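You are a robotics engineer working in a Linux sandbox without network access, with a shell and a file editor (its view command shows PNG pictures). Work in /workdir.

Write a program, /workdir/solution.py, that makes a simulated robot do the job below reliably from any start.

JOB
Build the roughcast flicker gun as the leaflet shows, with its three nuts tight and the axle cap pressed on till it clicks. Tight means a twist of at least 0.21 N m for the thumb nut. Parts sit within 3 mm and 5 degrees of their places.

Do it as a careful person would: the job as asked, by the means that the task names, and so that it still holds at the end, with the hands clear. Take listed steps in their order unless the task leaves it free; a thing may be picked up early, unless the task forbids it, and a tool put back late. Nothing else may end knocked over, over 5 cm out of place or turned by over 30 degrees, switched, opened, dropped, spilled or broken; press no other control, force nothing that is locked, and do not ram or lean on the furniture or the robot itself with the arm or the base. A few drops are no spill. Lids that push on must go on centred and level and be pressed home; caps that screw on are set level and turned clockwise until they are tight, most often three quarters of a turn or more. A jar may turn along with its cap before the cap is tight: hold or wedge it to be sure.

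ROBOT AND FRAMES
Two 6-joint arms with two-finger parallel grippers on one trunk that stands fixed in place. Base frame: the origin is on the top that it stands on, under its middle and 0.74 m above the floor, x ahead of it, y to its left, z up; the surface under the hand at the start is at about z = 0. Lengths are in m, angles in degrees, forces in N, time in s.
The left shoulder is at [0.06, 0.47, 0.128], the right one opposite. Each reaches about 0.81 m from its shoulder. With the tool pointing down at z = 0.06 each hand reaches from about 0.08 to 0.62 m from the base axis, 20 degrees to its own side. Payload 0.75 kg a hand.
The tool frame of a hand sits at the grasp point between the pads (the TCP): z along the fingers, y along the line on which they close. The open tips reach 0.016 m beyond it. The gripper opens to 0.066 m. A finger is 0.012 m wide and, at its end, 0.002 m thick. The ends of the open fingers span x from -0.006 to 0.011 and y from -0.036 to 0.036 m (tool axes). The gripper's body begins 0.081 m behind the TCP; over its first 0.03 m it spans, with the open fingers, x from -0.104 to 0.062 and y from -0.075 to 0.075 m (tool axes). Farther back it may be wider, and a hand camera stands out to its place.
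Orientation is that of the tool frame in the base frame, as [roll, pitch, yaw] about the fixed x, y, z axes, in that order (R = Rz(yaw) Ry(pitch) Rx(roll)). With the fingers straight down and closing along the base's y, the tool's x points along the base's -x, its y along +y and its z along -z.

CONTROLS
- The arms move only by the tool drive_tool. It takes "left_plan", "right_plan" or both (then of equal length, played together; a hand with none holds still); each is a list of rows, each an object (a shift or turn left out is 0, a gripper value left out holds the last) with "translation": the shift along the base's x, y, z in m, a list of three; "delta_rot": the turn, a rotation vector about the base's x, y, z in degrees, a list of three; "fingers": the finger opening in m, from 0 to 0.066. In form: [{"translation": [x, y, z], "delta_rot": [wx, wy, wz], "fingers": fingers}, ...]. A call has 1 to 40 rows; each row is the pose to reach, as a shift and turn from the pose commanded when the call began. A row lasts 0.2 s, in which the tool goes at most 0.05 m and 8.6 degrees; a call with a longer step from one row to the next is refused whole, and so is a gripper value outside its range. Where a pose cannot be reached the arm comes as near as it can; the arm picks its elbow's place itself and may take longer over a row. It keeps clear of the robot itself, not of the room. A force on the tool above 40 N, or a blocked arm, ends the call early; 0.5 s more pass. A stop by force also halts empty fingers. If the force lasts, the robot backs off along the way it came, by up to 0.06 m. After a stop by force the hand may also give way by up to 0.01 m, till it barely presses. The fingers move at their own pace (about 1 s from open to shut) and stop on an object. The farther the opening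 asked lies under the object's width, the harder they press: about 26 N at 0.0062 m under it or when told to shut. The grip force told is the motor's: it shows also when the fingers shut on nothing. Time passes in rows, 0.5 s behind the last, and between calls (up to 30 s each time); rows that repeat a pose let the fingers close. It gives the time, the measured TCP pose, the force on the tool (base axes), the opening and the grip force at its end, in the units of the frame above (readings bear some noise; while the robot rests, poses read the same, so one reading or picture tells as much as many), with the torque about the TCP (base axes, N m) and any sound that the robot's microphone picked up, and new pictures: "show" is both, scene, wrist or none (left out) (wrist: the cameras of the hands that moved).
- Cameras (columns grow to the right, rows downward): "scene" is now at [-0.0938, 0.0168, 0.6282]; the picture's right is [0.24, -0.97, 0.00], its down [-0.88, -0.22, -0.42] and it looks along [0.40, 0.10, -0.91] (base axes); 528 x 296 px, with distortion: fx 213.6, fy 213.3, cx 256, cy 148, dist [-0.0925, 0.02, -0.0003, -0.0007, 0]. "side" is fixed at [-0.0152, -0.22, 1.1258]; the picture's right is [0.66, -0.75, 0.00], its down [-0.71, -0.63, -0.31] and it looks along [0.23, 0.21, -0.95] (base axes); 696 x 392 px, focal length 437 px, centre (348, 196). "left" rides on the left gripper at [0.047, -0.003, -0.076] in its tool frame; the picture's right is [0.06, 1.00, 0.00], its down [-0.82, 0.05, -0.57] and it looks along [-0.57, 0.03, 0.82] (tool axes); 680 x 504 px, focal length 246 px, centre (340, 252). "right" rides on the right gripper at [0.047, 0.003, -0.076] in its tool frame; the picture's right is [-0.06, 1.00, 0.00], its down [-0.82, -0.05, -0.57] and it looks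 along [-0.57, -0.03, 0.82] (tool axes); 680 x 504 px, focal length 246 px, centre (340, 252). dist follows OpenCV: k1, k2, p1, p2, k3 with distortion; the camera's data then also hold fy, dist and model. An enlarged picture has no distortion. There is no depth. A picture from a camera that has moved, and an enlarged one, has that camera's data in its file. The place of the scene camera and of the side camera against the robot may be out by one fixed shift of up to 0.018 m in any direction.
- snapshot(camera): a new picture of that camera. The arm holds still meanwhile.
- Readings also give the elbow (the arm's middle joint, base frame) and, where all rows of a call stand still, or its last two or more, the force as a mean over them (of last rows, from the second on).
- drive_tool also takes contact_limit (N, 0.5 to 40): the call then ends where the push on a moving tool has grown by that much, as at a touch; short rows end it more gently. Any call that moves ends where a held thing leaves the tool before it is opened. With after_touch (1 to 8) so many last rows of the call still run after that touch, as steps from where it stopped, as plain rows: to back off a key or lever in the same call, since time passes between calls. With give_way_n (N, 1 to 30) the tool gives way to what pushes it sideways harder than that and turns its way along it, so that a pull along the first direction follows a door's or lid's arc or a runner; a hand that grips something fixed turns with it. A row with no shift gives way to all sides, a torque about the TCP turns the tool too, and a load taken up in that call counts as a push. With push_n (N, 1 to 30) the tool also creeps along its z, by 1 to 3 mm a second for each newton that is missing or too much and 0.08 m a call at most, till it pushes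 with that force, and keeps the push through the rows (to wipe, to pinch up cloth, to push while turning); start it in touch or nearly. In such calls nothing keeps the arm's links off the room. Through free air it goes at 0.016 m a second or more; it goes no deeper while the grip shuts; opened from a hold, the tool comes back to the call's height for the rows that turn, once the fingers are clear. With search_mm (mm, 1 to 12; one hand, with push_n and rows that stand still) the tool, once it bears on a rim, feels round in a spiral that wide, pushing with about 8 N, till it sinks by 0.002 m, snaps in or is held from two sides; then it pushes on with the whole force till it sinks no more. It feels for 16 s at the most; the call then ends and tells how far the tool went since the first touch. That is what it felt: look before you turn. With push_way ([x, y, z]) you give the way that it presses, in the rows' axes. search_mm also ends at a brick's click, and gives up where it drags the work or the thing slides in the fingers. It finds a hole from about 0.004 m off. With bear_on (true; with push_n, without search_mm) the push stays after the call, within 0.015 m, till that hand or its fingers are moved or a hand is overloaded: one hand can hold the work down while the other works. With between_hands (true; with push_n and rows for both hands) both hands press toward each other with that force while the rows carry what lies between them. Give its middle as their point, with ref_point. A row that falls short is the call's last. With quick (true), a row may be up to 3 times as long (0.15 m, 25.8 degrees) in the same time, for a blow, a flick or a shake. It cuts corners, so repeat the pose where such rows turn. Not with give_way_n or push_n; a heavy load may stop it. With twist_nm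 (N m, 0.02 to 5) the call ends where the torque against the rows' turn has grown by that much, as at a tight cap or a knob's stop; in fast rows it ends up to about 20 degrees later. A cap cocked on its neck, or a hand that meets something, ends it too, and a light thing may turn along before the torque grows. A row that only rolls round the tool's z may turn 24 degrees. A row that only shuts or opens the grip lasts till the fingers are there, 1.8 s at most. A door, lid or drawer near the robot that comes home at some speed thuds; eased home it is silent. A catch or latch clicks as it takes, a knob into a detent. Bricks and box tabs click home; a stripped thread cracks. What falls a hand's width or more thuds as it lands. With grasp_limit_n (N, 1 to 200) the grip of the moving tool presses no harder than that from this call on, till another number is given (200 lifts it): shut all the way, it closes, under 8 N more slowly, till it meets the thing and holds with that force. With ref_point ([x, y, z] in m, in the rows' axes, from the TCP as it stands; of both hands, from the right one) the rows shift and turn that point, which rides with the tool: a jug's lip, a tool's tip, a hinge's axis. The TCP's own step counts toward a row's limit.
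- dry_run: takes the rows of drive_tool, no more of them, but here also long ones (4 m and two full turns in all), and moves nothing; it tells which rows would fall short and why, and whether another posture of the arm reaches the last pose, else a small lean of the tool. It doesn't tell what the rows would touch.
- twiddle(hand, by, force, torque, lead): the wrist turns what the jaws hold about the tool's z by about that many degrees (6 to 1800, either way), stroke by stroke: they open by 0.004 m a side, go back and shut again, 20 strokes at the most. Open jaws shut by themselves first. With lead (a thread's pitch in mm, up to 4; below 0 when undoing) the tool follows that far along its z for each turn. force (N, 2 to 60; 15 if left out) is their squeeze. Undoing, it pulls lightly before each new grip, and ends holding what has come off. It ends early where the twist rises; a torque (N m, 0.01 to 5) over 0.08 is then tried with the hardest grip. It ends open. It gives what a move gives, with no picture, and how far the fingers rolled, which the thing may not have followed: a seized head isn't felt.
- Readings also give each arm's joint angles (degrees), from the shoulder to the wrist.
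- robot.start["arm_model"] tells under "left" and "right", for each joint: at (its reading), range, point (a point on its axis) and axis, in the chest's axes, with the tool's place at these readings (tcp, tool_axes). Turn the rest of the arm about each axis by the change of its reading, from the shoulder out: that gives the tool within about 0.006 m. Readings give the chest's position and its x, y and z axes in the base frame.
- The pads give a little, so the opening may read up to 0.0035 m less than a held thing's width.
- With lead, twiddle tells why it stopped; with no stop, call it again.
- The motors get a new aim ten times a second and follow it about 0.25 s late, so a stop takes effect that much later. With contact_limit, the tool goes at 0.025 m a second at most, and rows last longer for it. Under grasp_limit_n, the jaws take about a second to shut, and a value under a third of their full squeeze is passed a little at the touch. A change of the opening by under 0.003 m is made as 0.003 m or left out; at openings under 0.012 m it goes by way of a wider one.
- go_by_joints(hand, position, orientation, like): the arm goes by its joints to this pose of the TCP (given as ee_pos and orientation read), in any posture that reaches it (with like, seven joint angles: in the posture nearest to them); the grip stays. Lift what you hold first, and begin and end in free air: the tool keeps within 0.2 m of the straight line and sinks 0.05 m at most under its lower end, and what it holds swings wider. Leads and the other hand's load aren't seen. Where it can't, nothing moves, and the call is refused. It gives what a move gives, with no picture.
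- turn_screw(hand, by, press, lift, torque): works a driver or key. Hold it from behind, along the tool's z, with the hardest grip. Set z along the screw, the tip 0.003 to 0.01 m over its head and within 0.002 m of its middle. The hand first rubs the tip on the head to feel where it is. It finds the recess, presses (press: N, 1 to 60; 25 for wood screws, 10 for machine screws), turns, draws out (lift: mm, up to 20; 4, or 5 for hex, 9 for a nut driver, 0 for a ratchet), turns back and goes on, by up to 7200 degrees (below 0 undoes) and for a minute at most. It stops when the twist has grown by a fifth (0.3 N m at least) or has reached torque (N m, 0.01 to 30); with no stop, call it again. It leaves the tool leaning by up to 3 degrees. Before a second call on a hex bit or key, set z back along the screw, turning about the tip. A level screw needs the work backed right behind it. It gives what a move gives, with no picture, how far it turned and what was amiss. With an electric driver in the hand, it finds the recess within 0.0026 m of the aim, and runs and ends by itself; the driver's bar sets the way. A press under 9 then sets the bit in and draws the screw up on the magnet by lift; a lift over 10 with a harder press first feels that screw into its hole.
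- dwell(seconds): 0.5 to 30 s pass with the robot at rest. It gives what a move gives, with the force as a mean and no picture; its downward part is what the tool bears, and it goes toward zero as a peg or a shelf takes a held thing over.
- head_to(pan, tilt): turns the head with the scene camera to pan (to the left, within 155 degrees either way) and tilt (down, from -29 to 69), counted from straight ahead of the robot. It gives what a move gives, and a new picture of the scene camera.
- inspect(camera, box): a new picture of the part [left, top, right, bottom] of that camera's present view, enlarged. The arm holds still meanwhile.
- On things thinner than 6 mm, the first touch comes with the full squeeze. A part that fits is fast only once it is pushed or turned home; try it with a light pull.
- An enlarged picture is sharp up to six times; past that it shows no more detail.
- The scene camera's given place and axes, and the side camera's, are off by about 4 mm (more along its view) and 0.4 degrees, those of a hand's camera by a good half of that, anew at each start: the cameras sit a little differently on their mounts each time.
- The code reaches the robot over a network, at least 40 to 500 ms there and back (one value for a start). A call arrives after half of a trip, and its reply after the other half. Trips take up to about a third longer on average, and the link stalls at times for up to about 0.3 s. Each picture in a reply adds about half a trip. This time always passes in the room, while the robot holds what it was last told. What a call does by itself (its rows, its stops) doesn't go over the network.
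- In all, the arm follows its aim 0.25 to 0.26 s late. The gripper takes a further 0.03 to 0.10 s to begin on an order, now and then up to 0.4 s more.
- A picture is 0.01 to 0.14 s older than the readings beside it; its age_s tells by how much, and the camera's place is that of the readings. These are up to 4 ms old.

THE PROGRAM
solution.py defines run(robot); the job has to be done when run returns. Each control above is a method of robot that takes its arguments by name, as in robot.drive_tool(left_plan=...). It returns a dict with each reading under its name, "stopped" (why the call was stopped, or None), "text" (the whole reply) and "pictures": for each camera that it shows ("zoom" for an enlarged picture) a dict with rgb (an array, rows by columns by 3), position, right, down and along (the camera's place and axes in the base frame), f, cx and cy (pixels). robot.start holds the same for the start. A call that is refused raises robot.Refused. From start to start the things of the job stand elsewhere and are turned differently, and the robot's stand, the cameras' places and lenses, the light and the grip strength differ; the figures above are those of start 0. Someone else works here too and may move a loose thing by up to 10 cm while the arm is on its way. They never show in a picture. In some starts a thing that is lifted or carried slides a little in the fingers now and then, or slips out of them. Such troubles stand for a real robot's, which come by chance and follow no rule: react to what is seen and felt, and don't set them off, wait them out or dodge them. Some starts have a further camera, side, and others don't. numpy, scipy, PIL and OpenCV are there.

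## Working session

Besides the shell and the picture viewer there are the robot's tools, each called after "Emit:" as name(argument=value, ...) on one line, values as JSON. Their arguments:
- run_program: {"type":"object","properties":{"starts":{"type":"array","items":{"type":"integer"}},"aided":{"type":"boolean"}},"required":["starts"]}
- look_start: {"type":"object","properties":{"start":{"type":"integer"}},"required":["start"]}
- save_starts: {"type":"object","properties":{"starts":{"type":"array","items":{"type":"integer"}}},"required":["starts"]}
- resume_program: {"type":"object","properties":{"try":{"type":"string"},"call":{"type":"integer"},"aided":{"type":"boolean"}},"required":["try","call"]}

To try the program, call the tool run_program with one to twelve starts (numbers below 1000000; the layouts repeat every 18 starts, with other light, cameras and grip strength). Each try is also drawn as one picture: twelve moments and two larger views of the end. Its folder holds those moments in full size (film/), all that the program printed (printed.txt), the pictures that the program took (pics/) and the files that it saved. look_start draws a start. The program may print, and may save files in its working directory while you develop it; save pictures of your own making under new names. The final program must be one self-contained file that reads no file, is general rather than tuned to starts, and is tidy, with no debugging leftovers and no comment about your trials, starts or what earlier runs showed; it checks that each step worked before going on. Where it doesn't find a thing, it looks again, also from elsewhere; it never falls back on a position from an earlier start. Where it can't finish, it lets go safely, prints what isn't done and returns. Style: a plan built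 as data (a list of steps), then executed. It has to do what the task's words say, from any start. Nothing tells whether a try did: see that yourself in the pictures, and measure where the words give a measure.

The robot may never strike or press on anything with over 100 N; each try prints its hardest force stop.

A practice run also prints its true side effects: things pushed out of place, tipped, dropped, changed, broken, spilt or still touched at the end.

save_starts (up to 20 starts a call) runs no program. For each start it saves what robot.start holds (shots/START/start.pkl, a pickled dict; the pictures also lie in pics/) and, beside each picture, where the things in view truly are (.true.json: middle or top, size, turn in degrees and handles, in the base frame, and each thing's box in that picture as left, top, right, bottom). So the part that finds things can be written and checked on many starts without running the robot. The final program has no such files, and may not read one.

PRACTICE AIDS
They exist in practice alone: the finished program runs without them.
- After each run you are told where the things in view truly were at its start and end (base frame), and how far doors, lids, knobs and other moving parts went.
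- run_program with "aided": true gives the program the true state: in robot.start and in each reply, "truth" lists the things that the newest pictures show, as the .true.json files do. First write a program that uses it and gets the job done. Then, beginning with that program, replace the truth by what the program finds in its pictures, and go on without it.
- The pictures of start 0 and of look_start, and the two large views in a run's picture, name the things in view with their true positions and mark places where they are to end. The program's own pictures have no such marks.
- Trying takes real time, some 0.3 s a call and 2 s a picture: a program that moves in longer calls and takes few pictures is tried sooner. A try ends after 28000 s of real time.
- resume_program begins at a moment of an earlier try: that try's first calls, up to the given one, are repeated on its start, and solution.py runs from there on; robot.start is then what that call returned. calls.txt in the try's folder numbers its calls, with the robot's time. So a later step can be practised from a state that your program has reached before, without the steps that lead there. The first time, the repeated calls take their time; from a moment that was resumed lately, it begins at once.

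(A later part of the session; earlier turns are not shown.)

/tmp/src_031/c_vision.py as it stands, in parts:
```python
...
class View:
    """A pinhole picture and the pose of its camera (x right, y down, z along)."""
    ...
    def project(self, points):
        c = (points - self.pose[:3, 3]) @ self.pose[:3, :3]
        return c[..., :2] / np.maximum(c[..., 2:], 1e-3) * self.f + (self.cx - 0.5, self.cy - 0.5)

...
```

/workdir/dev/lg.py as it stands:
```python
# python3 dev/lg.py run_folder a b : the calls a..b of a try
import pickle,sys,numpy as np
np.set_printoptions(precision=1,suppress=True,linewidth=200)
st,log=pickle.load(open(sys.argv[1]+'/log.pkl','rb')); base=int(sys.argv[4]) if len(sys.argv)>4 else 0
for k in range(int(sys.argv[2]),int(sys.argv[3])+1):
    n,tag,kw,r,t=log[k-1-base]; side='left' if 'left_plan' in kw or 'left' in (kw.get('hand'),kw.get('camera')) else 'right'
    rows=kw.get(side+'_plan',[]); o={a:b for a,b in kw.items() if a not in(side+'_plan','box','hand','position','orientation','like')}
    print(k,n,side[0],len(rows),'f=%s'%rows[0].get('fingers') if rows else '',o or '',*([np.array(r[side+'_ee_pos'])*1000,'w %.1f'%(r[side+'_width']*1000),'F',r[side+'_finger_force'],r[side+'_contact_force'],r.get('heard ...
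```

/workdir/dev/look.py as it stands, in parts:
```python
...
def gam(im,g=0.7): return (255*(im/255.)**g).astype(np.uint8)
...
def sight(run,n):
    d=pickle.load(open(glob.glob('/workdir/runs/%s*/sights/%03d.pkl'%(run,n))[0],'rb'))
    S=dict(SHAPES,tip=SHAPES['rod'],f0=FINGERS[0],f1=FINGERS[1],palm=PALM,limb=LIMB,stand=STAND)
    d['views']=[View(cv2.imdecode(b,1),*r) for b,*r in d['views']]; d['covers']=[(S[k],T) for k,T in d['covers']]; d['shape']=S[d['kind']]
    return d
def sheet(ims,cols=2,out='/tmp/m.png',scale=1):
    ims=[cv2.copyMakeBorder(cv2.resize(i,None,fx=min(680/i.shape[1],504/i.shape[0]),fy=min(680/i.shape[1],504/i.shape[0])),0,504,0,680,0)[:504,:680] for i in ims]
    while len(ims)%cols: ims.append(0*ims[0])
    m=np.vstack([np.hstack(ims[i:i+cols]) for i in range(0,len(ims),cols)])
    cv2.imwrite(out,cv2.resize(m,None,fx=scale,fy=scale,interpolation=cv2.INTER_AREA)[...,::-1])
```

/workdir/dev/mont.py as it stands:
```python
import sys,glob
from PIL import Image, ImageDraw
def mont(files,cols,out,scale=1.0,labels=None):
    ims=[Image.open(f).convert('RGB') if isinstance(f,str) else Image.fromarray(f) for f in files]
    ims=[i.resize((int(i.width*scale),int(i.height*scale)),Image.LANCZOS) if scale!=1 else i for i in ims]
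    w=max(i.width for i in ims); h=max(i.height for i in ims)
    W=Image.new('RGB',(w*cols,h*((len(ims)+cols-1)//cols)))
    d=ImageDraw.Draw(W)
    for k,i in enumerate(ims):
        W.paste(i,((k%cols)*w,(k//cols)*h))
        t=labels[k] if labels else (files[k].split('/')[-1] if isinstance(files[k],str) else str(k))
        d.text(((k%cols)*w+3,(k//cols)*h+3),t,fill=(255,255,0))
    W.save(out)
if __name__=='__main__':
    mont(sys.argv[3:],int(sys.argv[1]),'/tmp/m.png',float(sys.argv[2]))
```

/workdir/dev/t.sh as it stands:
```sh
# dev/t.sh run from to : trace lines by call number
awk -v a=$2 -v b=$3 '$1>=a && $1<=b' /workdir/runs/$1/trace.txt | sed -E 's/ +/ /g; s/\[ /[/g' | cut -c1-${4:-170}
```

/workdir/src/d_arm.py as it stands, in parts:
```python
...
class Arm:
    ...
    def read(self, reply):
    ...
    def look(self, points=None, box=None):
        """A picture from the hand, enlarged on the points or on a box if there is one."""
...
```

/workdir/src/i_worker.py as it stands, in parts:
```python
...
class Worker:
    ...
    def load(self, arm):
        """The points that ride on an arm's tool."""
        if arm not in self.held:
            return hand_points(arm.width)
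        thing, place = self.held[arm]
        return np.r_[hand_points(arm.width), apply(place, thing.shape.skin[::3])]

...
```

```bash
cd /workdir && python3 dev/lg.py runs/035_start44 801 810 | cut -c1-400; grep -n -i "snap\|click" runs/035_start*/calls.txt | head; cat src/e_rig.py; cat dev/logger.py
```

```text
801 drive_tool r 1 f=None  [351.2  33.3 205.1] w 18.5 F 32.7 [6.0, 9.1, 4.0]  
802 drive_tool r 4 f=None  [352.8  31.8 197.3] w 18.5 F 32.8 [5.4, 10.3, 2.3]  
803 drive_tool r 3 f=None  [352.5  31.6 184.2] w 18.5 F 32.8 [5.9, 8.1, 3.4]  
804 drive_tool r 1 f=None {'contact_limit': 12} [352.4  31.8 183.2] w 18.5 F 32.6 [4.9, 7.8, 3.7]  
805 drive_tool r 2 f=None  [352.3  31.8 183.2] w 18.5 F 33.2 [5.1, 6.6, 4.9]  
806 drive_tool r 2 f=None  [352.2  31.8 183.1] w 18.5 F 33.0 [4.3, 5.8, 6.5]  
807 drive_tool r 2 f=None  [352.2  31.8 183.1] w 18.5 F 32.9 [3.2, 2.6, 7.4]  
808 drive_tool r 2 f=None  [352.1  31.8 182.9] w 18.5 F 33.1 [2.4, 1.8, 10.3]  
809 drive_tool r 2 f=None  [352.1  31.9 182.8] w 18.5 F 33.6 [0.8, -1.4, 11.6]  
810 drive_tool r 3 f=None  [352.1  31.8 182. ] w 18.5 F 32.8 [-7.0, -12.5, -1.1] snap 
runs/035_start30/calls.txt:25:25 14.8 s snapshot
runs/035_start30/calls.txt:27:27 17.2 s snapshot
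runs/035_start30/calls.txt:29:29 20.5 s snapshot
runs/035_start30/calls.txt:32:32 26.6 s snapshot
runs/035_start30/calls.txt:34:34 29.8 s snapshot
runs/035_start30/calls.txt:36:36 32.3 s snapshot
runs/035_start30/calls.txt:39:39 39.3 s snapshot
runs/035_start30/calls.txt:41:41 42.1 s snapshot
runs/035_start30/calls.txt:43:43 46.5 s snapshot
runs/035_start30/calls.txt:45:45 49.5 s snapshot
# ---------------------------------------------------------------- the robot as a whole

HEAD_DOUBT = np.array([10, 10, 10, 0.4, 0.4, 0.4])
CALIBRATION = [(360, 380, 240, -20, 20), (300, 200, 235, 0, 0), (200, 150, 235, -50, 0), (330, 90, 240, 90, 0),
               (310, 100, 240, 155, 0), (330, 50, 240, 150, -30), (240, 30, 300, -20, 25), (230, 60, 235, 25, 15),
               (300, 110, 240, -100, 0), (240, 240, 230, -160, 0)]


class Rig:
    """Both arms and the head camera, all calibrated against the grain of the table top."""

    def __init__(self, robot):
        self.robot, self.heard = robot, ''
        self.arms = {side: Arm(self, side) for side in SHOULDER}
        self.lens, self.head_flaw = None, np.eye(4)

    def call(self, name, **arguments):
        try:
            reply = getattr(self.robot, name)(**arguments)
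        except self.robot.Refused as refusal:
            raise Trouble('%s was refused: %s' % (name, refusal))
        if 'left_ee_pos' in reply:
            for arm in self.arms.values():
                arm.read(reply)
        if not reply.get('stopped'):
            reply['stopped'] = 'out of reach' if 'hand out of reach' in reply['text'] else None
        self.heard += str(reply.get('heard') or '')
        return reply

    def prepare(self):
        """Lifts both hands out of the head's sight, calibrates, and gives the view of the whole table."""
        for side, arm in self.arms.items():
            arm.regain()
            arm.move(arm.leant(shift(z=max(300 - arm.tool[2, 3], 0)) @ arm.tool))
            arm.play([self.rest(side)])
        self.lens = self.call('head_to', pan=5, tilt=62)['pictures']['scene']
        return self.calibrate(self.overview())

    def enlarge(self, camera, view, points, zoom=None, bulge=0.0):
        uv = view.project(np.asarray(points, float)) - (view.cx, view.cy)
        uv = uv * (1 + bulge * np.minimum((uv ** 2).sum(1, keepdims=True) / view.f ** 2, 1.5)) + (view.cx, view.cy)
        low, high = np.clip(uv.min(0), 0, view.size), np.clip(uv.max(0), 0, view.size)
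        size = view.size / (zoom or np.clip((view.size / (high - low + 1)).min(), 1.05, 6))
        corner = np.clip((low + high - size) / 2, 0, view.size - size)
        return self.call('inspect', camera=camera, box=np.r_[corner, corner + size].tolist())['pictures']['zoom']

    def head_view(self, picture):
        return as_view(picture, self.head_flaw @ camera_pose(picture))

    def head_look(self, points, zoom=None):
        return self.head_view(self.enlarge('scene', self.head_view(self.lens), points, zoom, 0.85 * self.lens['dist'][0]))

    def overview(self):
        """The whole table as the head sees it."""
        return from_above(list(self.tiles(table_points(40).reshape(-1, 3))))

    def tiles(self, points, zoom=3.6):
        lens = self.head_view(self.lens)
        uv = lens.project(points) - (lens.cx, lens.cy)
        uv = uv * (1 + 0.85 * self.lens['dist'][0] * np.minimum((uv ** 2).sum(1, keepdims=True) / lens.f ** 2, 1.5))
        uv, size = np.clip(uv + (lens.cx, lens.cy), 0, lens.size), lens.size / zoom

        def spread(values, width):
            count = int(np.ceil(max(np.ptp(values) - width, 0) / (0.9 * width))) + 1
            return np.linspace(values.min(), max(values.max() - width, values.min()), count)

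        for top in spread(uv[:, 1], size[1]):
            for left in spread(uv[abs(uv[:, 1] - top - size[1] / 2) <= size[1] / 2 + 1, 0], size[0]):
                corner = np.minimum((left, top), lens.size - size)
                reply = self.call('inspect', camera='scene', box=np.r_[corner, corner + size].tolist())
                yield self.head_view(reply['pictures']['zoom'])

    def calibrate(self, overview):
        """Fits the flaws of both arms and of the head so that all cameras see the table's grain in one place."""
        sightings, x = [], np.zeros(6 + 2 * len(Flaws.DOUBT))
        eye = shift(*overview.pose[:3, 3])

        def unpack(x):
            values = Flaws.USUAL + Flaws.DOUBT * x[6:].reshape(2, -1)
            return eye @ twist(x[:6] * HEAD_DOUBT) @ inv(eye), {s: Flaws(s, v) for s, v in zip(SHOULDER, values)}

        def misses(x):
            head, flaws = unpack(x)
            return np.array([(meet(flaws[side].camera(q), own) - meet(head @ overview.pose, other))[:, :2]
                             for side, q, own, other in sightings])

        for side, arm in self.arms.items():
            for place in CALIBRATION:
                arm.play([self.posture(side, *place)], rest=1)
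                rays = match_table(arm.look(), overview)
                if rays:
                    some = np.linspace(0, len(rays[0]) - 1, 40).astype(int)
                    sightings.append((side, arm.q, rays[0][some], rays[1][some]))
            arm.play([self.rest(side)])
        while min(sum(s[0] == side for s in sightings) for side in SHOULDER) >= 5:
            x = least_squares(lambda x: np.r_[misses(x).ravel(), x], x, method='lm').x
            errors = norm(misses(x), axis=2).mean(1)
            if errors.max() < 1.2:
                self.head_flaw, flaws = unpack(x)
                for side, arm in self.arms.items():
                    arm.flaws = flaws[side]
                return overview.moved(self.head_flaw)
            sightings.pop(errors.argmax())
        raise Trouble('the cameras could not be matched to each other')

    def posture(self, side, x, y, z, swing=0.0, tilt=0.0):
        """Joint angles for a place given as for the left arm; swing turns the tool from the arm's own heading."""
        s = 1 if side == 'left' else -1
        heading = np.degrees(np.arctan2(s * y - SHOULDER[side][1], x - SHOULDER[side][0]))
        return self.arms[side].flaws.solve(shift(x, s * y, z) @ pointing(heading + s * swing, tilt))

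    def rest(self, side):
        return self.posture(side, 270, 370, 310)
import pickle,time,traceback,os
np.set_printoptions(precision=2,suppress=True,linewidth=200)
class Logged:
    def __init__(s,r): s._r=r; s.start=r.start; s.Refused=r.Refused; s.log=[]; s.tag=''; s.last=r.start
    def __getattr__(s,n):
        if n.startswith('_'): raise AttributeError(n)
        def f(**kw):
            t=time.time(); r=getattr(s._r,n)(**kw); s.log.append((n,s.tag,kw,{k:v for k,v in r.items() if k!='pictures'},time.time()-t))
            if 'time_s' in r: s.last=r
            return r
        return f
    def save(s): pickle.dump(({k:v for k,v in s.start.items() if k!='pictures'},s.log),open('log.pkl','wb'))
DEV={'n':0,'base':0}
OUT=open('trace.txt','w')
def fmt(a):
    if isinstance(a,(float,np.floating)): return '%.2f'%a
    if isinstance(a,np.ndarray) and a.shape==(4,4): return '<%.1f %.1f %.1f y%.1f t%.1f>'%(*a[:3,3],yaw_of(a),tilt_of(a))
    if isinstance(a,tuple): return '('+' '.join(fmt(x) for x in a)+')'
    return str(a)
def pack(v): return (cv2.imencode('.jpg',v.rgb,[cv2.IMWRITE_JPEG_QUALITY,97,cv2.IMWRITE_JPEG_SAMPLING_FACTOR,cv2.IMWRITE_JPEG_SAMPLING_FACTOR_444])[1],v.pose,v.f,v.cx,v.cy)
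def named(covers):
    names={id(v):k for k,v in SHAPES.items()}; names.update({id(FINGERS[0]):'f0',id(FINGERS[1]):'f1',id(STAND):'stand',id(PALM):'palm',id(LIMB):'limb'})
    return [(names[id(s)],T) for s,T in covers]
def TRACE(what,*a):
    r=DEV['r']; head='%d %.0fs'%(len(r.log)+DEV['base'],r.last['time_s'])
    if what=='sight':
        thing,found,views,covers=a; DEV['n']+=1
        os.makedirs('sights',exist_ok=True)
        pickle.dump(dict(kind=thing.kind,guess=thing.pose,pose=found.pose,views=[pack(v) for v in views],covers=named(covers)),open('sights/%03d.pkl'%DEV['n'],'wb'))
        print(head,'sight#%d'%DEV['n'],thing.kind,fmt(found.pose),'d',untwist(inv(thing.pose)@found.pose).round(1),'m %.2f/%.2f seen %.2f'%(found.score,found.firm,found.seen),file=OUT,flush=True)
    else: print(head,what,*[fmt(x) for x in a],file=OUT,flush=True)
survey0=survey
def survey(view,things,covers):
    before=[(t.kind,t.pose,t.state) for t in things]; old=list(things); DEV['n']+=1; os.makedirs('sights',exist_ok=True)
    pickle.dump(dict(view=pack(view),things=before,covers=named(covers)),open('sights/%03d_survey.pkl'%DEV['n'],'wb'))
    survey0(view,things,covers)
    TRACE('survey#%d'%DEV['n'],'gone',*[(t.kind,t.pose) for t in old if t not in things],'new',*[(t.kind,t.pose) for t in things if t not in old],'missing',[k for k,l in LOOKS.items() if sum(t.kind==k for t in things)<l.count])
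def save_state(job,name):
    r=DEV['r']; rig=job.rig; call=len(r.log)+DEV['base']; b=job.bench
    d=dict(call=call,head=rig.head_flaw,lens=rig.lens,walls=b.walls,things=[{k:v for k,v in t.__dict__.items() if k!='shape'} for t in b.things],
        arms={s:dict({k:v for k,v in a.__dict__.items() if k not in('rig','flaws')},values=a.flaws.values) for s,a in rig.arms.items()},
        held={a.side:(b.things.index(t),p) for a,(t,p) in job.held.items()},start={'pictures':{k:dict(v,rgb=np.zeros_like(v['rgb'])) for k,v in r.start['pictures'].items()}},
        job={k:v for k,v in job.__dict__.items() if k not in('rig','bench','arms','held')})
    import gzip
    pickle.dump(d,gzip.open('state_%s.pkl'%name,'wb',1)); TRACE('STATE',name,call)
def load_state(r,path):
    import gzip
    d=pickle.load(gzip.open(path,'rb')); DEV['base']=d['call']
    now=r.start; r.start=dict(now,pictures=d['start']['pictures'])
    job=Job.__new__(Job); job.__dict__.update(d['job']); rig=job.rig=Rig.__new__(Rig); rig.robot=r; rig.heard=''; rig.lens=d['lens']; rig.head_flaw=d['head']; rig.arms={}
    for s,v in d['arms'].items():
        a=Arm.__new__(Arm); a.flaws=Flaws(s,v.pop('values')); a.__dict__.update(v); a.rig=rig; rig.arms[s]=a
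    job.arms=list(rig.arms.values()); job.bench=Bench(job.arms,[],d['walls'])
    for v in d['things']: t=Thing(v['kind'],v['pose']); t.__dict__.update(v); job.bench.things.append(t)
    job.held={rig.arms[s]:(job.bench.things[i],p) for s,(i,p) in d['held'].items()}
    if 'time_s' not in r.last: r.last=dict(time_s=0)
    DEV['job']=job
    return job
def steps(job,first=0,last=99):
    DEV['job']=job
    for k in range(first,min(last+1,len(PLAN))):
        DEV['k']=k; job.do(PLAN[k]); save_state(job,'s%d'%k); DEV['r'].save()
    print('DONE')
def run(robot):
    r=DEV['r']=Logged(robot); t=time.time()
    try: go(r)
    except Exception as e:
        print('step',DEV.get('k'),repr(e)); traceback.print_exc(file=OUT)
        if 'job' in DEV: save_state(DEV['job'],'crash')
    finally: r.save(); OUT.flush(); print('wall %.0f cpu %.0f calls %d'%(time.time()-t,time.process_time(),len(r.log)))
```

```bash
cd /workdir && cat src/f_survey.py src/g_space.py; for s in 30 32 33 34 35; do grep -h "press\|peck\|down" runs/035_start$s/trace.txt | tail -n 7 | sed -E 's/ +/ /g' | cut -c1-130; echo; done
```

```text
# ---------------------------------------------------------------- finding the parts

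Look = namedtuple('Look', 'count tint slack step yaws lying', defaults=[None])
ANY_WAY, ON_SIDE = np.arange(0, 360, 7.5), turn('y', 90)
LOOKS = {
    'leaflet': Look(1, (-0.15, 0.2), 0.1, 5, range(-20, 21, 4)),
    'frame': Look(1, (-0.6, 0.62), 0.2, 5, ANY_WAY),
    'plate': Look(1, (-0.74, 0.7), 0.2, 5, ANY_WAY),
    'hood': Look(1, (-0.12, 0.16), 0.08, 5, ANY_WAY),
    'rack': Look(1, (0.0, -0.05), 0.1, 3, range(-110, -69, 4)),
    'crank': Look(1, (0.9, 0.1), 0.35, 3, ANY_WAY),
    'wheel': Look(4, (-0.19, 0.26), 0.1, 2, (0, 22.5, 45, 67.5)),
    'spacer': Look(3, (-0.17, 0.18), 0.1, 2, (0,), shift(-6, 0, 15) @ ON_SIDE),
    'shaft': Look(1, (-0.03, 0.05), 0.15, 2, (0, 30, 60), shift(-78, 0, 13) @ ON_SIDE @ turn('y', 2.3)),
    'handle': Look(1, (0.08, -0.28), 0.13, 2, (0,), shift(-56, 0, 15.6) @ ON_SIDE),
    'bar': Look(1, (0.16, -0.72), 0.25, 2, (0,), shift(-55, 0, 6.8) @ ON_SIDE),
    'nut': Look(3, (-0.1, -0.35), 0.5, 2, (0,), shift(-7, 0, 13.5) @ ON_SIDE @ turn('z', 15)),
    'cap': Look(1, (-0.2, 0.25), 0.13, 2, (0,), shift(-7, 0, 10) @ ON_SIDE),
}
YAW_DOUBT = {'wheel': 10, 'shaft': 12, 'nut': 8, 'spacer': 0.01, 'handle': 0.01, 'bar': 0.01, 'cap': 0.01}


class Thing:
    """Something on the table. It is loose, held, fitted (a part of the gun) or fixed."""

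    def __init__(self, kind, pose):
        self.kind, self.shape, self.pose = kind, SHAPES[kind], pose
        self.state = 'loose' if kind in GRIPS else 'fitted' if kind == 'frame' else 'fixed'

    @property
    def body(self):
        return self.shape, self.pose

    @property
    def points(self):
        return apply(self.pose, self.shape.skin)

    @property
    def fallen(self):
        return tilt_of(self.pose) > 45

    def tumbles(self):
        """The ways in which a small part may rest at its place; they are hard to tell apart from afar."""
        if self.kind not in ('spacer', 'nut', 'cap'):
            return []
        rests = [np.eye(4), shift(z=self.shape.high[2]) @ turn('x', 180)]
        rests += [turn('z', yaw) @ LOOKS[self.kind].lying for yaw in range(0, 360, 30)]
        return [shift(*apply(self.pose, self.shape.middle)[:2], self.shape.bottom(self.pose)) @ rest for rest in rests]


def tints(view):
    """The colour of each pixel of a view from above, set against the colour of the table's wood."""
    if 'tints' not in view.cache:
        soft = np.log(cv2.GaussianBlur(view.rgb.astype(np.float32), (0, 0), 1) + 4)
        hue, ground = soft[..., ::2] - soft[..., 1:2], table_points(1)[:soft.shape[0], :soft.shape[1]]
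        wood = (abs(ground[..., 0] - 330) < 280) & (abs(ground[..., 1]) < 480) & (soft[..., 1] > np.log(35)) & (hue[..., 0] > hue[..., 1])
        view.cache['tints'] = hue - np.median(hue[wood], 0)
    return view.cache['tints']


def bare(view, bodies):
    """Which pixels none of the bodies covers."""
    mask = view.rgb.any(2).astype(np.uint8)
    for shape, pose in bodies:
        corners = apply(pose, shape.quads)
        for quad in view.project(corners[corners[..., 2].max(1) < view.pose[2, 3] - 20]):
            cv2.fillConvexPoly(mask, np.round(quad).astype(np.int32), 0)
    return cv2.erode(mask, np.ones((3, 3))).astype(np.float32)


def find_walls(view):
    """The walls behind the table and to its left, which stand just beyond where the wood ends."""
    grey, walls = np.diff(tints(view))[..., 0], []
    for profile, high, low in ((np.median(np.c_[grey[:, 280:580], grey[:, 1120:1400]], 1), TABLE[0][1], 560),
                               (np.median(grey[200:650], 0), TABLE[1][1], 480)):
        steps = np.convolve(profile[:high - low], np.repeat((-0.1, 0.1), 10), 'valid')
        walls.append(high - steps.argmax() + 10 if steps.max() > 0.1 else high)
    return walls


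def floor(things, places):
    """The height of what a part stands on at these places: the rack's board, the table, or -1 at the board's edge."""
    for rack in (t for t in things if t.kind == 'rack'):
        outside = (abs(apply(inv(rack.pose), places)) - rack.shape.high)[:, :2].max(1)
        return np.select([outside < 2, outside < 10], [14, -1], 0)
    return np.zeros(len(places))


def scan(view, kind, rests, step, things, covers):
    """Rates all places on the table for a part in each of its resting poses, and gives the best poses in turn."""
    shape, look, mask = SHAPES[kind], LOOKS[kind], bare(view, [c for c in covers if c[0] is not SHAPES['rack']])
    field, base = view.directions(step)
    field = field * cv2.resize(mask, field.shape[1::-1], interpolation=cv2.INTER_AREA)[..., None]
    colour = np.exp(-0.5 * ((tints(view) - np.float32(look.tint)) ** 2).sum(2) / look.slack ** 2) * mask
    grid = np.array(list(itertools.product(np.arange(-20, 20) * step, repeat=2)), np.float32)
    rated, tried = [], []

    def slid(points, grid):
        uv = view.project(points)
        slopes = np.stack([view.project(points + d) - uv for d in np.eye(3)[:2]]).reshape(2, -1)
        return uv.astype(np.float32) + (grid @ slopes.astype(np.float32)).reshape(len(grid), -1, 2)

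    for centre in table_points(40 * step).reshape(-1, 3):
        heights = floor(things, level(grid, 0) + centre)
        for z, rest in itertools.product(np.unique(heights[heights >= 0]), rests):
            T = shift(*centre[:2], z) @ rest
            if sample(colour, slid(apply(T, shape.dots), grid[::7])).mean(1).max() < 0.15:
                continue
            points, ways = shape.contour(apply(inv(T), view.pose[:3, 3]), shape.radius / 9)
            edges = sample(field, (slid(apply(T, points), grid) + 0.5) / base - 0.5).reshape(len(grid), -1)
            score = edges @ doubled(view.normals(T, points, ways)[1]).ravel() / len(points) * np.sqrt(step)
            score = ((score + 0.3 * sample(colour, slid(apply(T, shape.dots), grid)).mean(1)) * (heights == z)).reshape(40, 40)
            peaks = np.flatnonzero((score == cv2.dilate(score, np.ones((13, 13)))) & (score > 0.4))
            rated += [(score.flat[k], shift(*grid[k]) @ T) for k in peaks]
    for _, T in sorted(rated, key=lambda r: -r[0]):
        if all(norm(apply(T, shape.middle) - other) > 4 * step for other in tried):
            tried.append(apply(T, shape.middle))
            yield T


def survey(view, things, covers):
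    """Brings the list of things up to date with a view from above. The covers are the robot's own parts."""
    def bodies(*ignored):
        return covers + [t.body for t in things if t not in ignored]

    for thing in [t for t in things if t.state == 'loose']:
        found = fit(thing.shape, thing.pose, (1.5, 1.5, 1, 0.3, 0.3, 2), [view], bodies(thing))
        if found.seen > 0.45 and not found.likely:
            things.remove(thing)
    ways = [(kind, [turn('z', yaw) for yaw in look.yaws], look.step, (look.step, look.step, 0.2, 0.1, 0.1))
            for kind, look in LOOKS.items()]
    ways += [(kind, [turn('z', yaw) @ look.lying for yaw in ANY_WAY[::1 if SHAPES[kind].radius > 30 else 3]], 3, (0.5, 4, 4, 6, 0.5))
             for kind, look in LOOKS.items() if look.lying is not None]
    for kind, rests, step, doubt in ways:
        missing = LOOKS[kind].count - sum(t.kind == kind for t in things)
        guesses = itertools.islice(scan(view, kind, rests, step, things, bodies()), missing + 4) if missing else ()
        finds = [fit(SHAPES[kind], T, (*doubt, YAW_DOUBT.get(kind, 3)), [view], bodies()) for T in guesses]
        for found in sorted(finds, key=lambda f: -f.merit):
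            apart = all(norm((found.pose - t.pose)[:3, 3]) > 20 for t in things if t.kind == kind)
            borne = tilt_of(found.pose) > 45 or abs(floor(things, found.pose[None, :3, 3])[0] - found.pose[2, 3]) < 0.9
            if missing and apart and borne and found.sure and found.seen > 0.33:
                things.append(Thing(kind, found.pose))
                missing -= 1
# ---------------------------------------------------------------- free space

PAD = np.array([2.5, 0, 11])
STAND_RADIUS, GUARD_RADIUS = 82.0, 108.0


def hand_points(width):
    jaws = [finger.skin[::2] + (0, side * width / 2, 0) for finger, side in zip(FINGERS, (1, -1))]
    return np.concatenate(jaws + [PALM.skin, THROAT.skin])


class Space:
    """What an arm has to keep clear of: things, walls and its own stand."""

    def __init__(self, arm, things, walls):
        self.arm, self.walls = arm, np.array(walls)
        self.tree = cKDTree(np.concatenate([t.points for t in things]), balanced_tree=False, compact_nodes=False)

    def gap(self, q, points, enough=20.0):
        """The least distance from the arm, with these points riding on its tool, to anything but the table."""
        if not ((q > JOINT_LOW) & (q < JOINT_HIGH)).all():
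            return -np.inf
        elbow, wrist, _ = links(self.arm.side, q)
        tool, radius = self.arm.flaws.tool(q), np.where(abs(points[:, 0]) > 36, STAND_RADIUS, GUARD_RADIUS)
        limb, points = np.linspace(elbow, wrist, 10), apply(tool, points)
        corner = SHOULDER[self.arm.side][:2] + polar(300 * np.sin(np.radians(q[1])), q[0])
        stand = (norm(points[:, :2] - SHOULDER[self.arm.side][:2], axis=1) - radius)[points[:, 2] < 190].min(initial=np.inf)
        rough = min(stand, PALM.bottom(tool) - 2, (self.walls - points[:, :2].max(0)).min(), (self.walls - np.r_[limb[:, :2], [corner]].max(0)).min() - 40,
                    self.tree.query(limb, distance_upper_bound=enough + 45)[0].min() - 45, points[:, 2].min() + enough - 1)
        return min(rough, self.tree.query(points, distance_upper_bound=enough)[0].min(), enough)

    def route(self, start, goal, points, margin=12.0):
        """Postures that lead to the goal with the margin to spare."""
        side, flaws, rng = self.arm.side, self.arm.flaws, np.random.default_rng(0)
        ends = [(q, min(self.gap(q, points), apply(flaws.tool(q), points)[:, 2].min(), margin) - 1) for q in (start, goal)]

        def leg(a, b, step):
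            count = int(span(a, b) / step) + 1
            return sweep(side, a, b, np.arange(1, count + 1) / count)

        def free(a, b):
            way = leg(a, b, 14)
            if not abs(np.diff([a, *way, b], axis=0)).max() < 15:
                return False
            for q in rng.permutation(way):
                near = min([margin] + [gap + 0.1 * span(q, end) for end, gap in ends])
                if self.gap(q, points, margin) < near or apply(flaws.tool(q), points)[:, 2].min() < near:
                    return False
            return True

        def through(*vias):
            return np.concatenate([leg(a, b, 38) for a, b in itertools.pairwise((start, *vias, goal))])

        if free(start, goal):
            return through()
        vias, out, back = [], [], []
        for share, spread in itertools.product(np.r_[np.zeros(12), np.ones(12), rng.random(26)], (0.3, 0.5, 0.8, 1.1, 1.4, 1.8)):
            tool = flaws.tool(sweep(side, start, goal, [share])[0])
            tool[:3, 3] += rng.normal((0, 0, 90), 55) * spread
            q = flaws.solve(self.arm.leant(tool))
            if tool[2, 3] > 60 and self.gap(q, points, margin + 5) >= margin + 5:
                vias.append((q, min(tool[2, 3], 300)))
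        for q, z in sorted(vias, key=lambda via: span(start, via[0], goal)):
            leaves, arrives = free(start, q), free(q, goal)
            if leaves and arrives:
                return through(q)
            out, back = out + [(q, z)] * leaves, back + [(q, z)] * arrives
        pairs = [(span(start, a, b, goal) - 4 * min(za, zb), a, b) for (a, za), (b, zb) in itertools.product(out, back)]
        for _, a, b in sorted(pairs, key=lambda pair: pair[0])[:400]:
            if free(a, b):
                return through(a, b)
        raise Trouble('no free way for the %s arm' % side)
790 1187s peck [-0.33 -0.49 -3.77 0.01 0.16 0.01] [ 5.6 10.3 2.5]
791 1188s down [-0.6 -0.38 1.84 0.06 0.24 -0.08] [ 5.4 10. 3.1] None
792 1189s press 4 [-1.41 0.6 -1.05 0. -0.64 0.08] [ 5.1 10.3 3. ] 
793 1190s press 8 [-1.53 0.61 -0.81 0.01 -1.04 0.07] [ 4.3 10. 4.4] 
794 1190s press 12 [-1.67 0.51 -0.56 0.08 -1.14 0.14] [2.9 4.3 7.2] 
795 1192s press 16 [-0.88 0.04 0.1 0.05 -1.64 0.19] [ -3.5 -10.1 14.5] snap
796 1192s press 20 [-0.55 -0.02 0.22 0.05 -1.74 0.18] [-3.4 -8.6 15.8] snap

894 1734s press 20 [ 0.32 0.28 -0.31 -0.81 1.92 0. ] [ 2.9 2.5 10. ] 
904 1757s press 4 [-0.41 -1.81 -0.26 -0.07 -0.54 -0.14] [ 7. -11.7 4.6] 
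905 1758s press 8 [-0.06 -1.83 -0.12 0.03 -0.84 -0.17] [ 5.8 -9.7 7.5] 
906 1760s press 12 [-0.12 -1.78 -0.06 0.04 -1.25 -0.1 ] [ 5.2 -7.8 8.7] 
907 1761s press 16 [ 0.37 -1.83 0.01 0.05 -1.75 -0.15] [ 5.4 -8.4 10.3] 
908 1762s press 20 [ 0.54 -1.6 0.97 0.06 -2.15 -0.1 ] [ 5.6 -7.5 11.6] snap
909 1764s press 24 [ 0.42 -1.45 0.82 0.06 -2.45 -0.12] [ 3.9 -7. 12.4] snap

831 1548s press 20 [-0.47 0.03 -1.01 -0.28 -2.19 0.24] [ 2.7 4. 10.8] 
841 1570s press 4 [ 0.01 0.9 0.53 0.04 -0.43 -0.78] [ 5.9 -9.8 3.6] 
842 1572s press 8 [ 0.48 0.87 0.71 0.04 -0.93 -0.78] [ 4.5 -8. 6.2] 
843 1573s press 12 [ 0.63 0.8 0.69 0.03 -1.23 -0.84] [ 3.2 -4.3 5.2] 
844 1574s press 16 [ 0.7 0.69 1.18 0.03 -1.44 -0.79] [ 4.1 -5.7 9. ] 
845 1576s press 20 [ 1. 0.56 2.05 0.03 -1.94 -0.8 ] [ 2.8 -6.2 11.2] snap
846 1577s press 24 [ 1.25 0.53 1.91 0.03 -2.64 -0.83] [ 3.2 -3.6 14.1] snap

867 1429s peck [-0.54 0.15 -3.85 0.18 -0.42 -0.35] [5.2 9.1 3.1]
868 1430s down [-0.2 0.15 1.16 0.08 -0.43 -0.36] [ 5.4 10.7 4.4] None
869 1431s press 4 [ 0.26 0.17 -1.24 -0.08 -0.93 0.37] [ 5.7 10.5 5.2] 
870 1432s press 8 [ 0.45 0.09 -1.19 -0.02 -1.34 0.37] [6.2 9.7 6.6] 
871 1433s press 12 [ 0.24 0.08 -1.06 -0.04 -1.53 0.37] [4.2 6.6 8.3] 
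872 1434s press 16 [ 0.08 0.16 -0.84 0.04 -1.94 0.47] [3.5 4.6 9.4] 
873 1435s press 20 [ 0.77 -0.09 0.03 0.1 -2.35 0.46] [ 3.4 4.1 11.4] snap

836 1633s peck [-0.79 -0.32 -4.96 -0. 0.49 0.29] [4.5 6.9 0.1]
837 1634s down [-0.8 -0.07 3.84 0.09 0.54 0.19] [4.3 6.6 2.9] None
838 1636s press 4 [-0.63 0.41 -1.38 -0.52 -0.55 0.05] [4. 8. 5.9] 
839 1637s press 8 [-0.64 0.2 -1.33 -0.6 -0.95 0.03] [2.8 5.6 6.3] 
840 1639s press 12 [-0.52 0.16 -1.21 -0.64 -1.46 0.1 ] [2.8 5.1 7. ] 
841 1640s press 16 [-0.46 0.03 -1.1 -0.63 -1.76 0.09] [0.8 1.1 8.8] 
842 1641s press 20 [-0.27 -0.04 -0.41 -0.62 -1.96 0.08] [ 0.2 -1.7 11. ] snap
```

```bash
cd /workdir && ls runs/035_start31 runs/035_start31/film | head -70; ls shots | tr '\n' ' '; cat dev/show.py; cat dev/look.py
```

```text
runs/035_start31:
calls.txt
film
film.png
log.pkl
pics
printed.txt
sights
solution.py
state_crash.pkl
state_s0.pkl
state_s1.pkl
state_s2.pkl
state_s3.pkl
state_s4.pkl
state_s5.pkl
state_s6.pkl
state_s7.pkl
state_s8.pkl
state_s9.pkl
trace.txt

runs/035_start31/film:
00_0s.png
01_38s.png
02_96s.png
03_170s.png
04_261s.png
05_372s.png
06_583s.png
07_800s.png
08_989s.png
09_1179s.png
10_1452s.png
11_1647s.png
0 1 10 11 12 13 14 15 16 17 2 3 4 5 6 7 8 9 # python3 dev/show.py cols scale run:n[:view] ... : overlays of logged sights -> /tmp/m.png
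exec(open('/workdir/dev/look.py').read())
ims=[]
for a in sys.argv[3:]:
    run,n,*k=a.split(':'); d=sight(run,int(n))
    for v in ([d['views'][int(k[0])]] if k else d['views']):
        ims.append(overlay(v,[(d['shape'],d['pose'])],d['covers'],gap=9)); cv2.putText(ims[-1],a,(5,25),0,0.8,(255,255,0),2)
sheet(ims,int(sys.argv[1]),scale=float(sys.argv[2]))
# dev helpers: load sources, start-2 views, overlays
import sys,glob,pickle,time
sys.path.insert(0,'/workdir/dev')
for f in sorted(glob.glob('/workdir/src/*.py')): exec(compile(open(f).read(),f,'exec'))
from mont import mont
np.set_printoptions(precision=2,suppress=True,linewidth=200)
def gam(im,g=0.7): return (255*(im/255.)**g).astype(np.uint8)
def overlay(view,things,covers=(),g=0.7,crop=False,gap=5,out=None):
    im=gam(view.rgb,g).copy(); allp=[]
    k=1
    for sh,T in things:
        P,D=view.contour(sh,T,list(covers)+[t for t in things if t[1] is not T],gap)
        if len(P): allp.append(view.project(apply(T,P)))
    if crop and allp:
        a=np.concatenate(allp); x0,y0=np.maximum(a.min(0)-25,0).astype(int); x1,y1=(a.max(0)+25).astype(int)
        im=im[y0:y1,x0:x1]; k=min(680/im.shape[1],504/im.shape[0]); im=cv2.resize(im,None,fx=k,fy=k,interpolation=cv2.INTER_CUBIC)
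        allp=[(p-(x0,y0)+.5)*k-.5 for p in allp]
    cols=[(0,255,0),(255,0,255),(0,255,255),(255,255,0),(255,60,60)]
    for i,p in enumerate(allp):
        for u in p: cv2.circle(im,(int(u[0]*16),int(u[1]*16)),13,cols[i%5],-1,cv2.LINE_AA,4)
    return im
def old_views():
    V=pickle.load(open('/workdir/dev/views2.pkl','rb')); o={}
    for k,v in V.items():
        T=np.eye(4); T[:3,:3]=v['R']; T[:3,3]=v['t']*1000
        o[k]=View(v['rgb'],T,v['f'],v['cx'],v['cy']); o[k].src=v
    return o
def rect(v,T,half,res,grid=10,g=0.6):
    n=int(2*half/res); a=(np.arange(n)+.5)*res-half
    P=apply(T,np.stack(list(np.meshgrid(a,-a))+[np.zeros((n,n))],-1))
    uv=v.project(P).astype(np.float32)
    im=gam(cv2.remap(v.rgb,uv[...,0],uv[...,1],cv2.INTER_CUBIC),g)
    if grid:
        gg=im.copy()
        for s in np.arange(-int(half/grid),int(half/grid)+1):
            i=int((s*grid+half)/res); col=(255,0,0) if s==0 else (0,255,0)
            cv2.line(gg,(i,0),(i,n),col); cv2.line(gg,(0,i),(n,i),col)
        im=cv2.addWeighted(im,0.7,gg,0.3,0)
    return im
def TRACE(*a): pass
def sight(run,n):
    d=pickle.load(open(glob.glob('/workdir/runs/%s*/sights/%03d.pkl'%(run,n))[0],'rb'))
    S=dict(SHAPES,tip=SHAPES['rod'],f0=FINGERS[0],f1=FINGERS[1],palm=PALM,limb=LIMB,stand=STAND)
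    d['views']=[View(cv2.imdecode(b,1),*r) for b,*r in d['views']]; d['covers']=[(S[k],T) for k,T in d['covers']]; d['shape']=S[d['kind']]
    return d
def sheet(ims,cols=2,out='/tmp/m.png',scale=1):
    ims=[cv2.copyMakeBorder(cv2.resize(i,None,fx=min(680/i.shape[1],504/i.shape[0]),fy=min(680/i.shape[1],504/i.shape[0])),0,504,0,680,0)[:504,:680] for i in ims]
    while len(ims)%cols: ims.append(0*ims[0])
    m=np.vstack([np.hstack(ims[i:i+cols]) for i in range(0,len(ims),cols)])
    cv2.imwrite(out,cv2.resize(m,None,fx=scale,fy=scale,interpolation=cv2.INTER_AREA)[...,::-1])
```

Emit:
look_start(start=31)

```text
time_s: 0.0
left_ee_pos: [0.3196, 0.2704, 0.2695]
left_orientation: [179.3, -0.8, 179.9]
left_contact_force: [0.0, 0.1, 0.6]
left_ft_torque: [-0.01, 0.01, 0.01]
left_width: 0.066
left_finger_force: 0.0
left_joint angles: [37.5, -4.9, 0.0, 87.8, 0.0, 98.2, 37.5]
left_elbow: [0.0871, 0.4491, 0.432]
right_ee_pos: [0.2851, -0.0265, 0.2401]
right_orientation: [-178.8, -0.7, -179.4]
right_contact_force: [-0.6, -1.8, -0.5]
right_ft_torque: [0.03, 0.02, 0.03]
right_width: 0.066
right_finger_force: 0.2
right_joint angles: [63.0, 34.5, 0.0, 36.5, 0.1, 110.5, 62.4]
right_elbow: [0.1588, -0.275, 0.342]
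chest position: [0.0002, 0.0, 0.128]
chest axes: [[1.0, -0.0002, 0.0], [0.0002, 1.0, 0.0], [0.0, 0.0, 1.0]]
head pan, tilt: [2.8, 58.3]
pictures: runs/036_start31/pics/000_scene.png, runs/036_start31/pics/000_right.png, runs/036_start31/pics/000_left.png, runs/036_start31/pics/000_side.png
```

View /workdir/runs/036_start31/pics/000_scene.png

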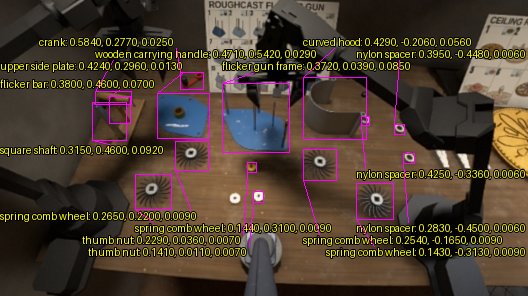

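View /workdir/runs/035_start31/film.png

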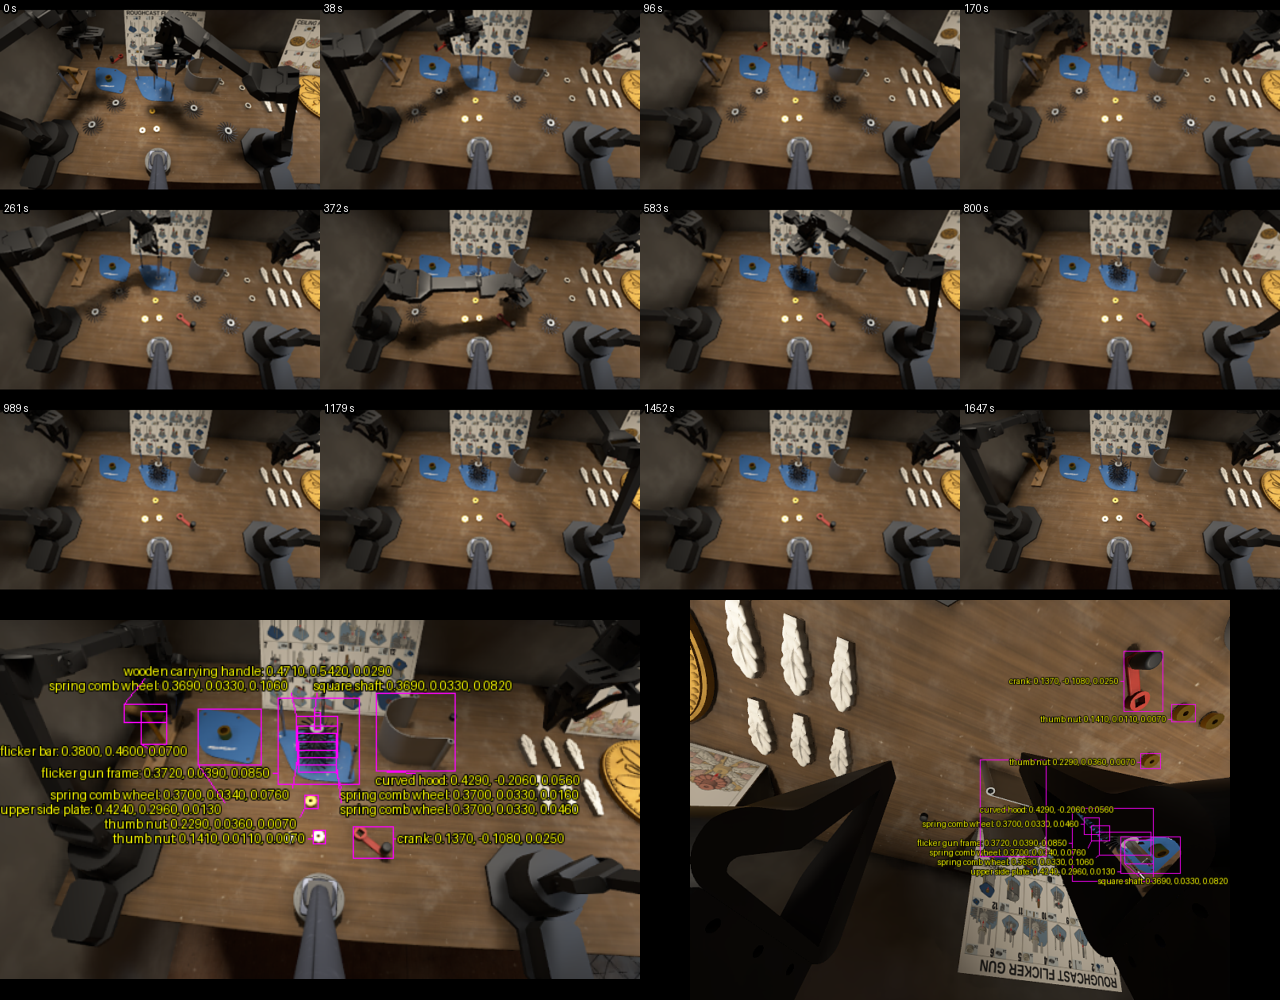

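```bash
cd /workdir && python3 - <<'E'
import json,glob
for s in range(18):
    o={}
    for f in glob.glob(f'shots/{s}/pics/*.true.json'):
        d=json.load(open(f))
        for t in (d if isinstance(d,list) else d.get('things',d)):
            n=t.get('name')
            if any(k in n for k in('handle','bar','shaft','rack')): o[n]=t
    print(s,{k.split()[-1]:[round(x*1000) for x in (v.get('middle') or v.get('top'))] for k,v in o.items()})
E
python3 dev/show.py 2 0.8 035_start31:62 035_start31:63; dev/t.sh 035_start31 0 70 400;  dev/t.sh 035_start31 552 670 200 | grep -v "survey\|search"
```

```text
70 128s survey#1 gone new (leaflet <537.5 -0.9 0.1 y0.4 t0.0>) (frame <372.4 35.9 0.0 y-82.1 t0.0>) (plate <421.3 295.0 -0.0 y-91.2 t0.0>) (hood <434.1 -192.5 -0.1 y-87.0 t0.1>) (rack <379.8 462.7 -0.0 y-89.5 t0.1>) (crank <610.0 263.1 0.0 y142.5 t0.0>) (wheel <145.1 311.7 0.0 y4.7 t0.0>) (wheel <266.6 222.6 0.0 y1.0 t0.0>) (wheel <258.1 -162.8 0.0 y-7.3 t0.0>) (wheel <147.8 -311.7 0.0 y-4.3 t0.0>
70 128s STATE s0 70
70 128s detour crank inf (left 2.80 <160.0 -80.0 0.0 y-127.1 t0.0>)
552 1200s TROUBLE handle no handle is to be seen
555 1213s sight#92 frame <372.4 35.9 0.0 y-82.2 t0.0> d [-0. -0. -0. 0. -0. 0.] m 0.83/0.81 seen 0.73
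571 1213s sight#94 frame <372.4 35.9 -0.0 y-82.2 t0.0> d [0. 0. -0. 0. -0. -0.] m 0.83/0.81 seen 0.73
605 1297s == handle left 5.89 <430.2 446.0 29.9 y174.5 t90.3> <-5.9 -3.4 101.0 y30.0 t130.0> 285 0.00
609 1310s sight#99 handle <323.4 448.5 11.4 y3.7 t85.3> d [18. -7.7 6. -9.6 -4.5 -0. ] m 0.45/0.11 seen 0.33
609 1310s TROUBLE handle the handle is not where it was
612 1317s sight#100 frame <372.4 35.9 0.0 y-82.2 t0.0> d [-0. -0. -0. 0. -0. 0.] m 0.83/0.81 seen 0.73
628 1317s sight#102 frame <372.4 35.9 -0.0 y-82.2 t0.0> d [0. 0. -0. 0. -0. -0.] m 0.83/0.81 seen 0.73
662 1401s == handle left 6.65 <430.5 446.2 29.8 y174.6 t90.3> <-6.8 0.0 81.0 y0.0 t130.0> 315 0.00
666 1420s sight#107 handle <345.7 478.7 9.2 y-10.0 t66.2> d [20.2 24.3 25.1 5.5 -23.5 0. ] m 0.31/0.25 seen 0.88
666 1420s TROUBLE handle the handle is not where it was
669 1427s sight#108 frame <372.4 35.9 0.0 y-82.2 t0.0> d [-0. -0. -0. 0. -0. 0.] m 0.83/0.81 seen 0.73Traceback (most recent call last):
  File "<stdin>", line 9, in <module>
TypeError: 'NoneType' object is not iterable
```

View /tmp/m.png

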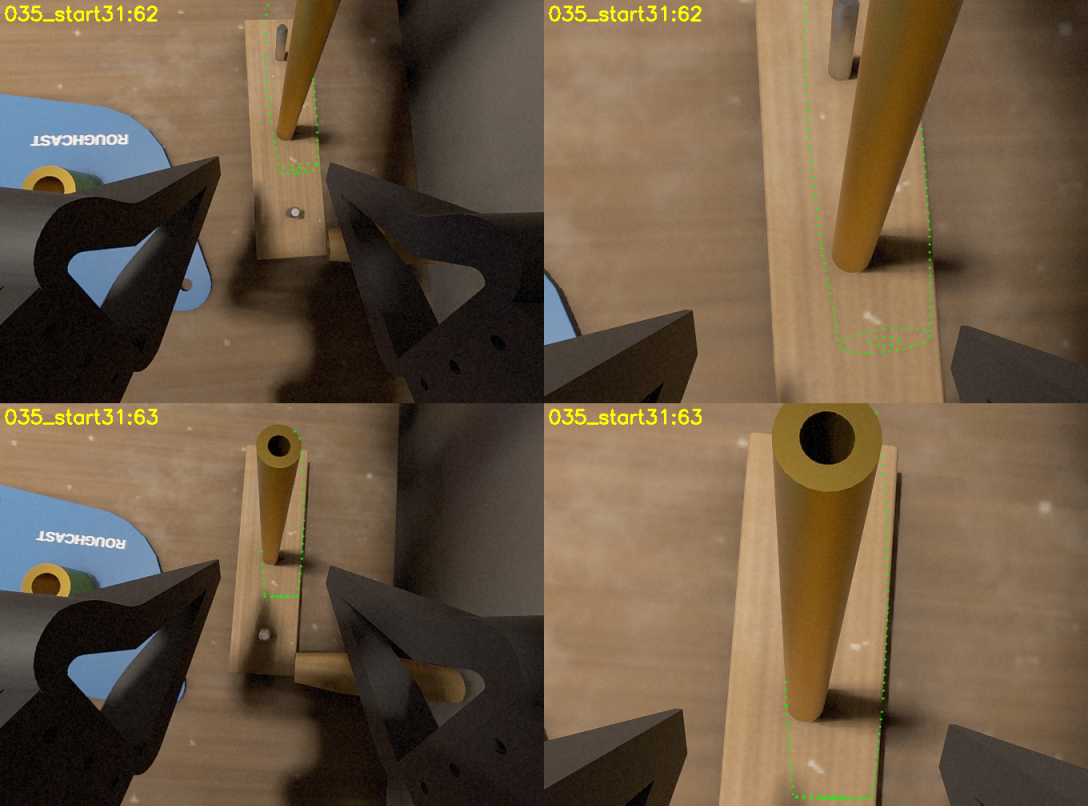

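```bash
cd /workdir && python3 - <<'E'
import json,glob
for s in range(18):
    o={}
    for f in glob.glob(f'shots/{s}/pics/*.true.json'):
        d=json.load(open(f))
        for t in (d if isinstance(d,list) else d.get('things',d)):
            n=t.get('name')
            if any(k in n for k in('handle','bar','shaft')): o[n]=t
    print(s,{k.split()[-1]:[round(x*1000) for x in (v.get('middle') or v.get('top') or v.get('position') or [0])] for k,v in o.items()})
    if s==13: print([v for k,v in o.items() if 'handle' in k])
E
python3 - <<'E'
exec(open('/workdir/dev/look.py').read())
d=pickle.load(open('/workdir/runs/035_start31/sights/001_survey.pkl','rb'))
b,*r=d['view']; v=View(cv2.imdecode(b,1),*r)
uv=v.project(np.array([(471,542,29.)]))[0].astype(int); print(uv,v.rgb.shape)
im=gam(v.rgb[max(uv[1]-150,0):uv[1]+250,max(uv[0]-200,0):uv[0]+250])
ims=[im]
for n in (61,77):
    d=pickle.load(open('/workdir/runs/035_start31/sights/%03d_survey.pkl'%n,'rb'))
    b,*r=d['view']; v=View(cv2.imdecode(b,1),*r)
    uv=v.project(np.array([(471,542,29.)]))[0].astype(int); print(uv,v.rgb.shape)
    ims.append(gam(v.rgb[max(uv[1]-150,0):uv[1]+250,max(uv[0]-200,0):uv[0]+250]))
ims.append(gam(sight('035_start31',63)['views'][0].rgb))
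sheet(ims,2,scale=0.9)
E
```

```text
0 {'shaft': [0], 'bar': [0], 'handle': [0]}
1 {'shaft': [0], 'bar': [0], 'handle': [0]}
2 {'shaft': [0], 'bar': [0], 'handle': [0]}
3 {'shaft': [0], 'bar': [0], 'handle': [0]}
4 {'shaft': [0], 'bar': [0], 'handle': [0]}
5 {'shaft': [0], 'bar': [0], 'handle': [0]}
6 {'shaft': [0], 'bar': [0], 'handle': [0]}
7 {'shaft': [0], 'bar': [0], 'handle': [0]}
8 {'shaft': [0], 'bar': [0], 'handle': [0]}
9 {'shaft': [0], 'bar': [0], 'handle': [0]}
10 {'shaft': [0], 'bar': [0], 'handle': [0]}
11 {'shaft': [0], 'bar': [0], 'handle': [0]}
12 {'shaft': [0], 'bar': [0], 'handle': [0]}
13 {'shaft': [0], 'bar': [0], 'handle': [0]}
[{'name': 'wooden carrying handle', 'centre': [0.471, 0.542, 0.029], 'size': [0.031, 0.031, 0.113], 'yaw': -2.0, 'tilt': 78, 'foot_top_z': [-0.001, 0.058], 'box': [487, 222, 545, 241]}]
14 {'shaft': [0], 'bar': [0], 'handle': [0]}
15 {'shaft': [0], 'bar': [0], 'handle': [0]}
16 {'shaft': [0], 'bar': [0], 'handle': [0]}
17 {'shaft': [0], 'bar': [0], 'handle': [0]}
[276 331] (900, 1520, 3)
[260 346] (900, 1520, 3)
[284 340] (900, 1520, 3)
```

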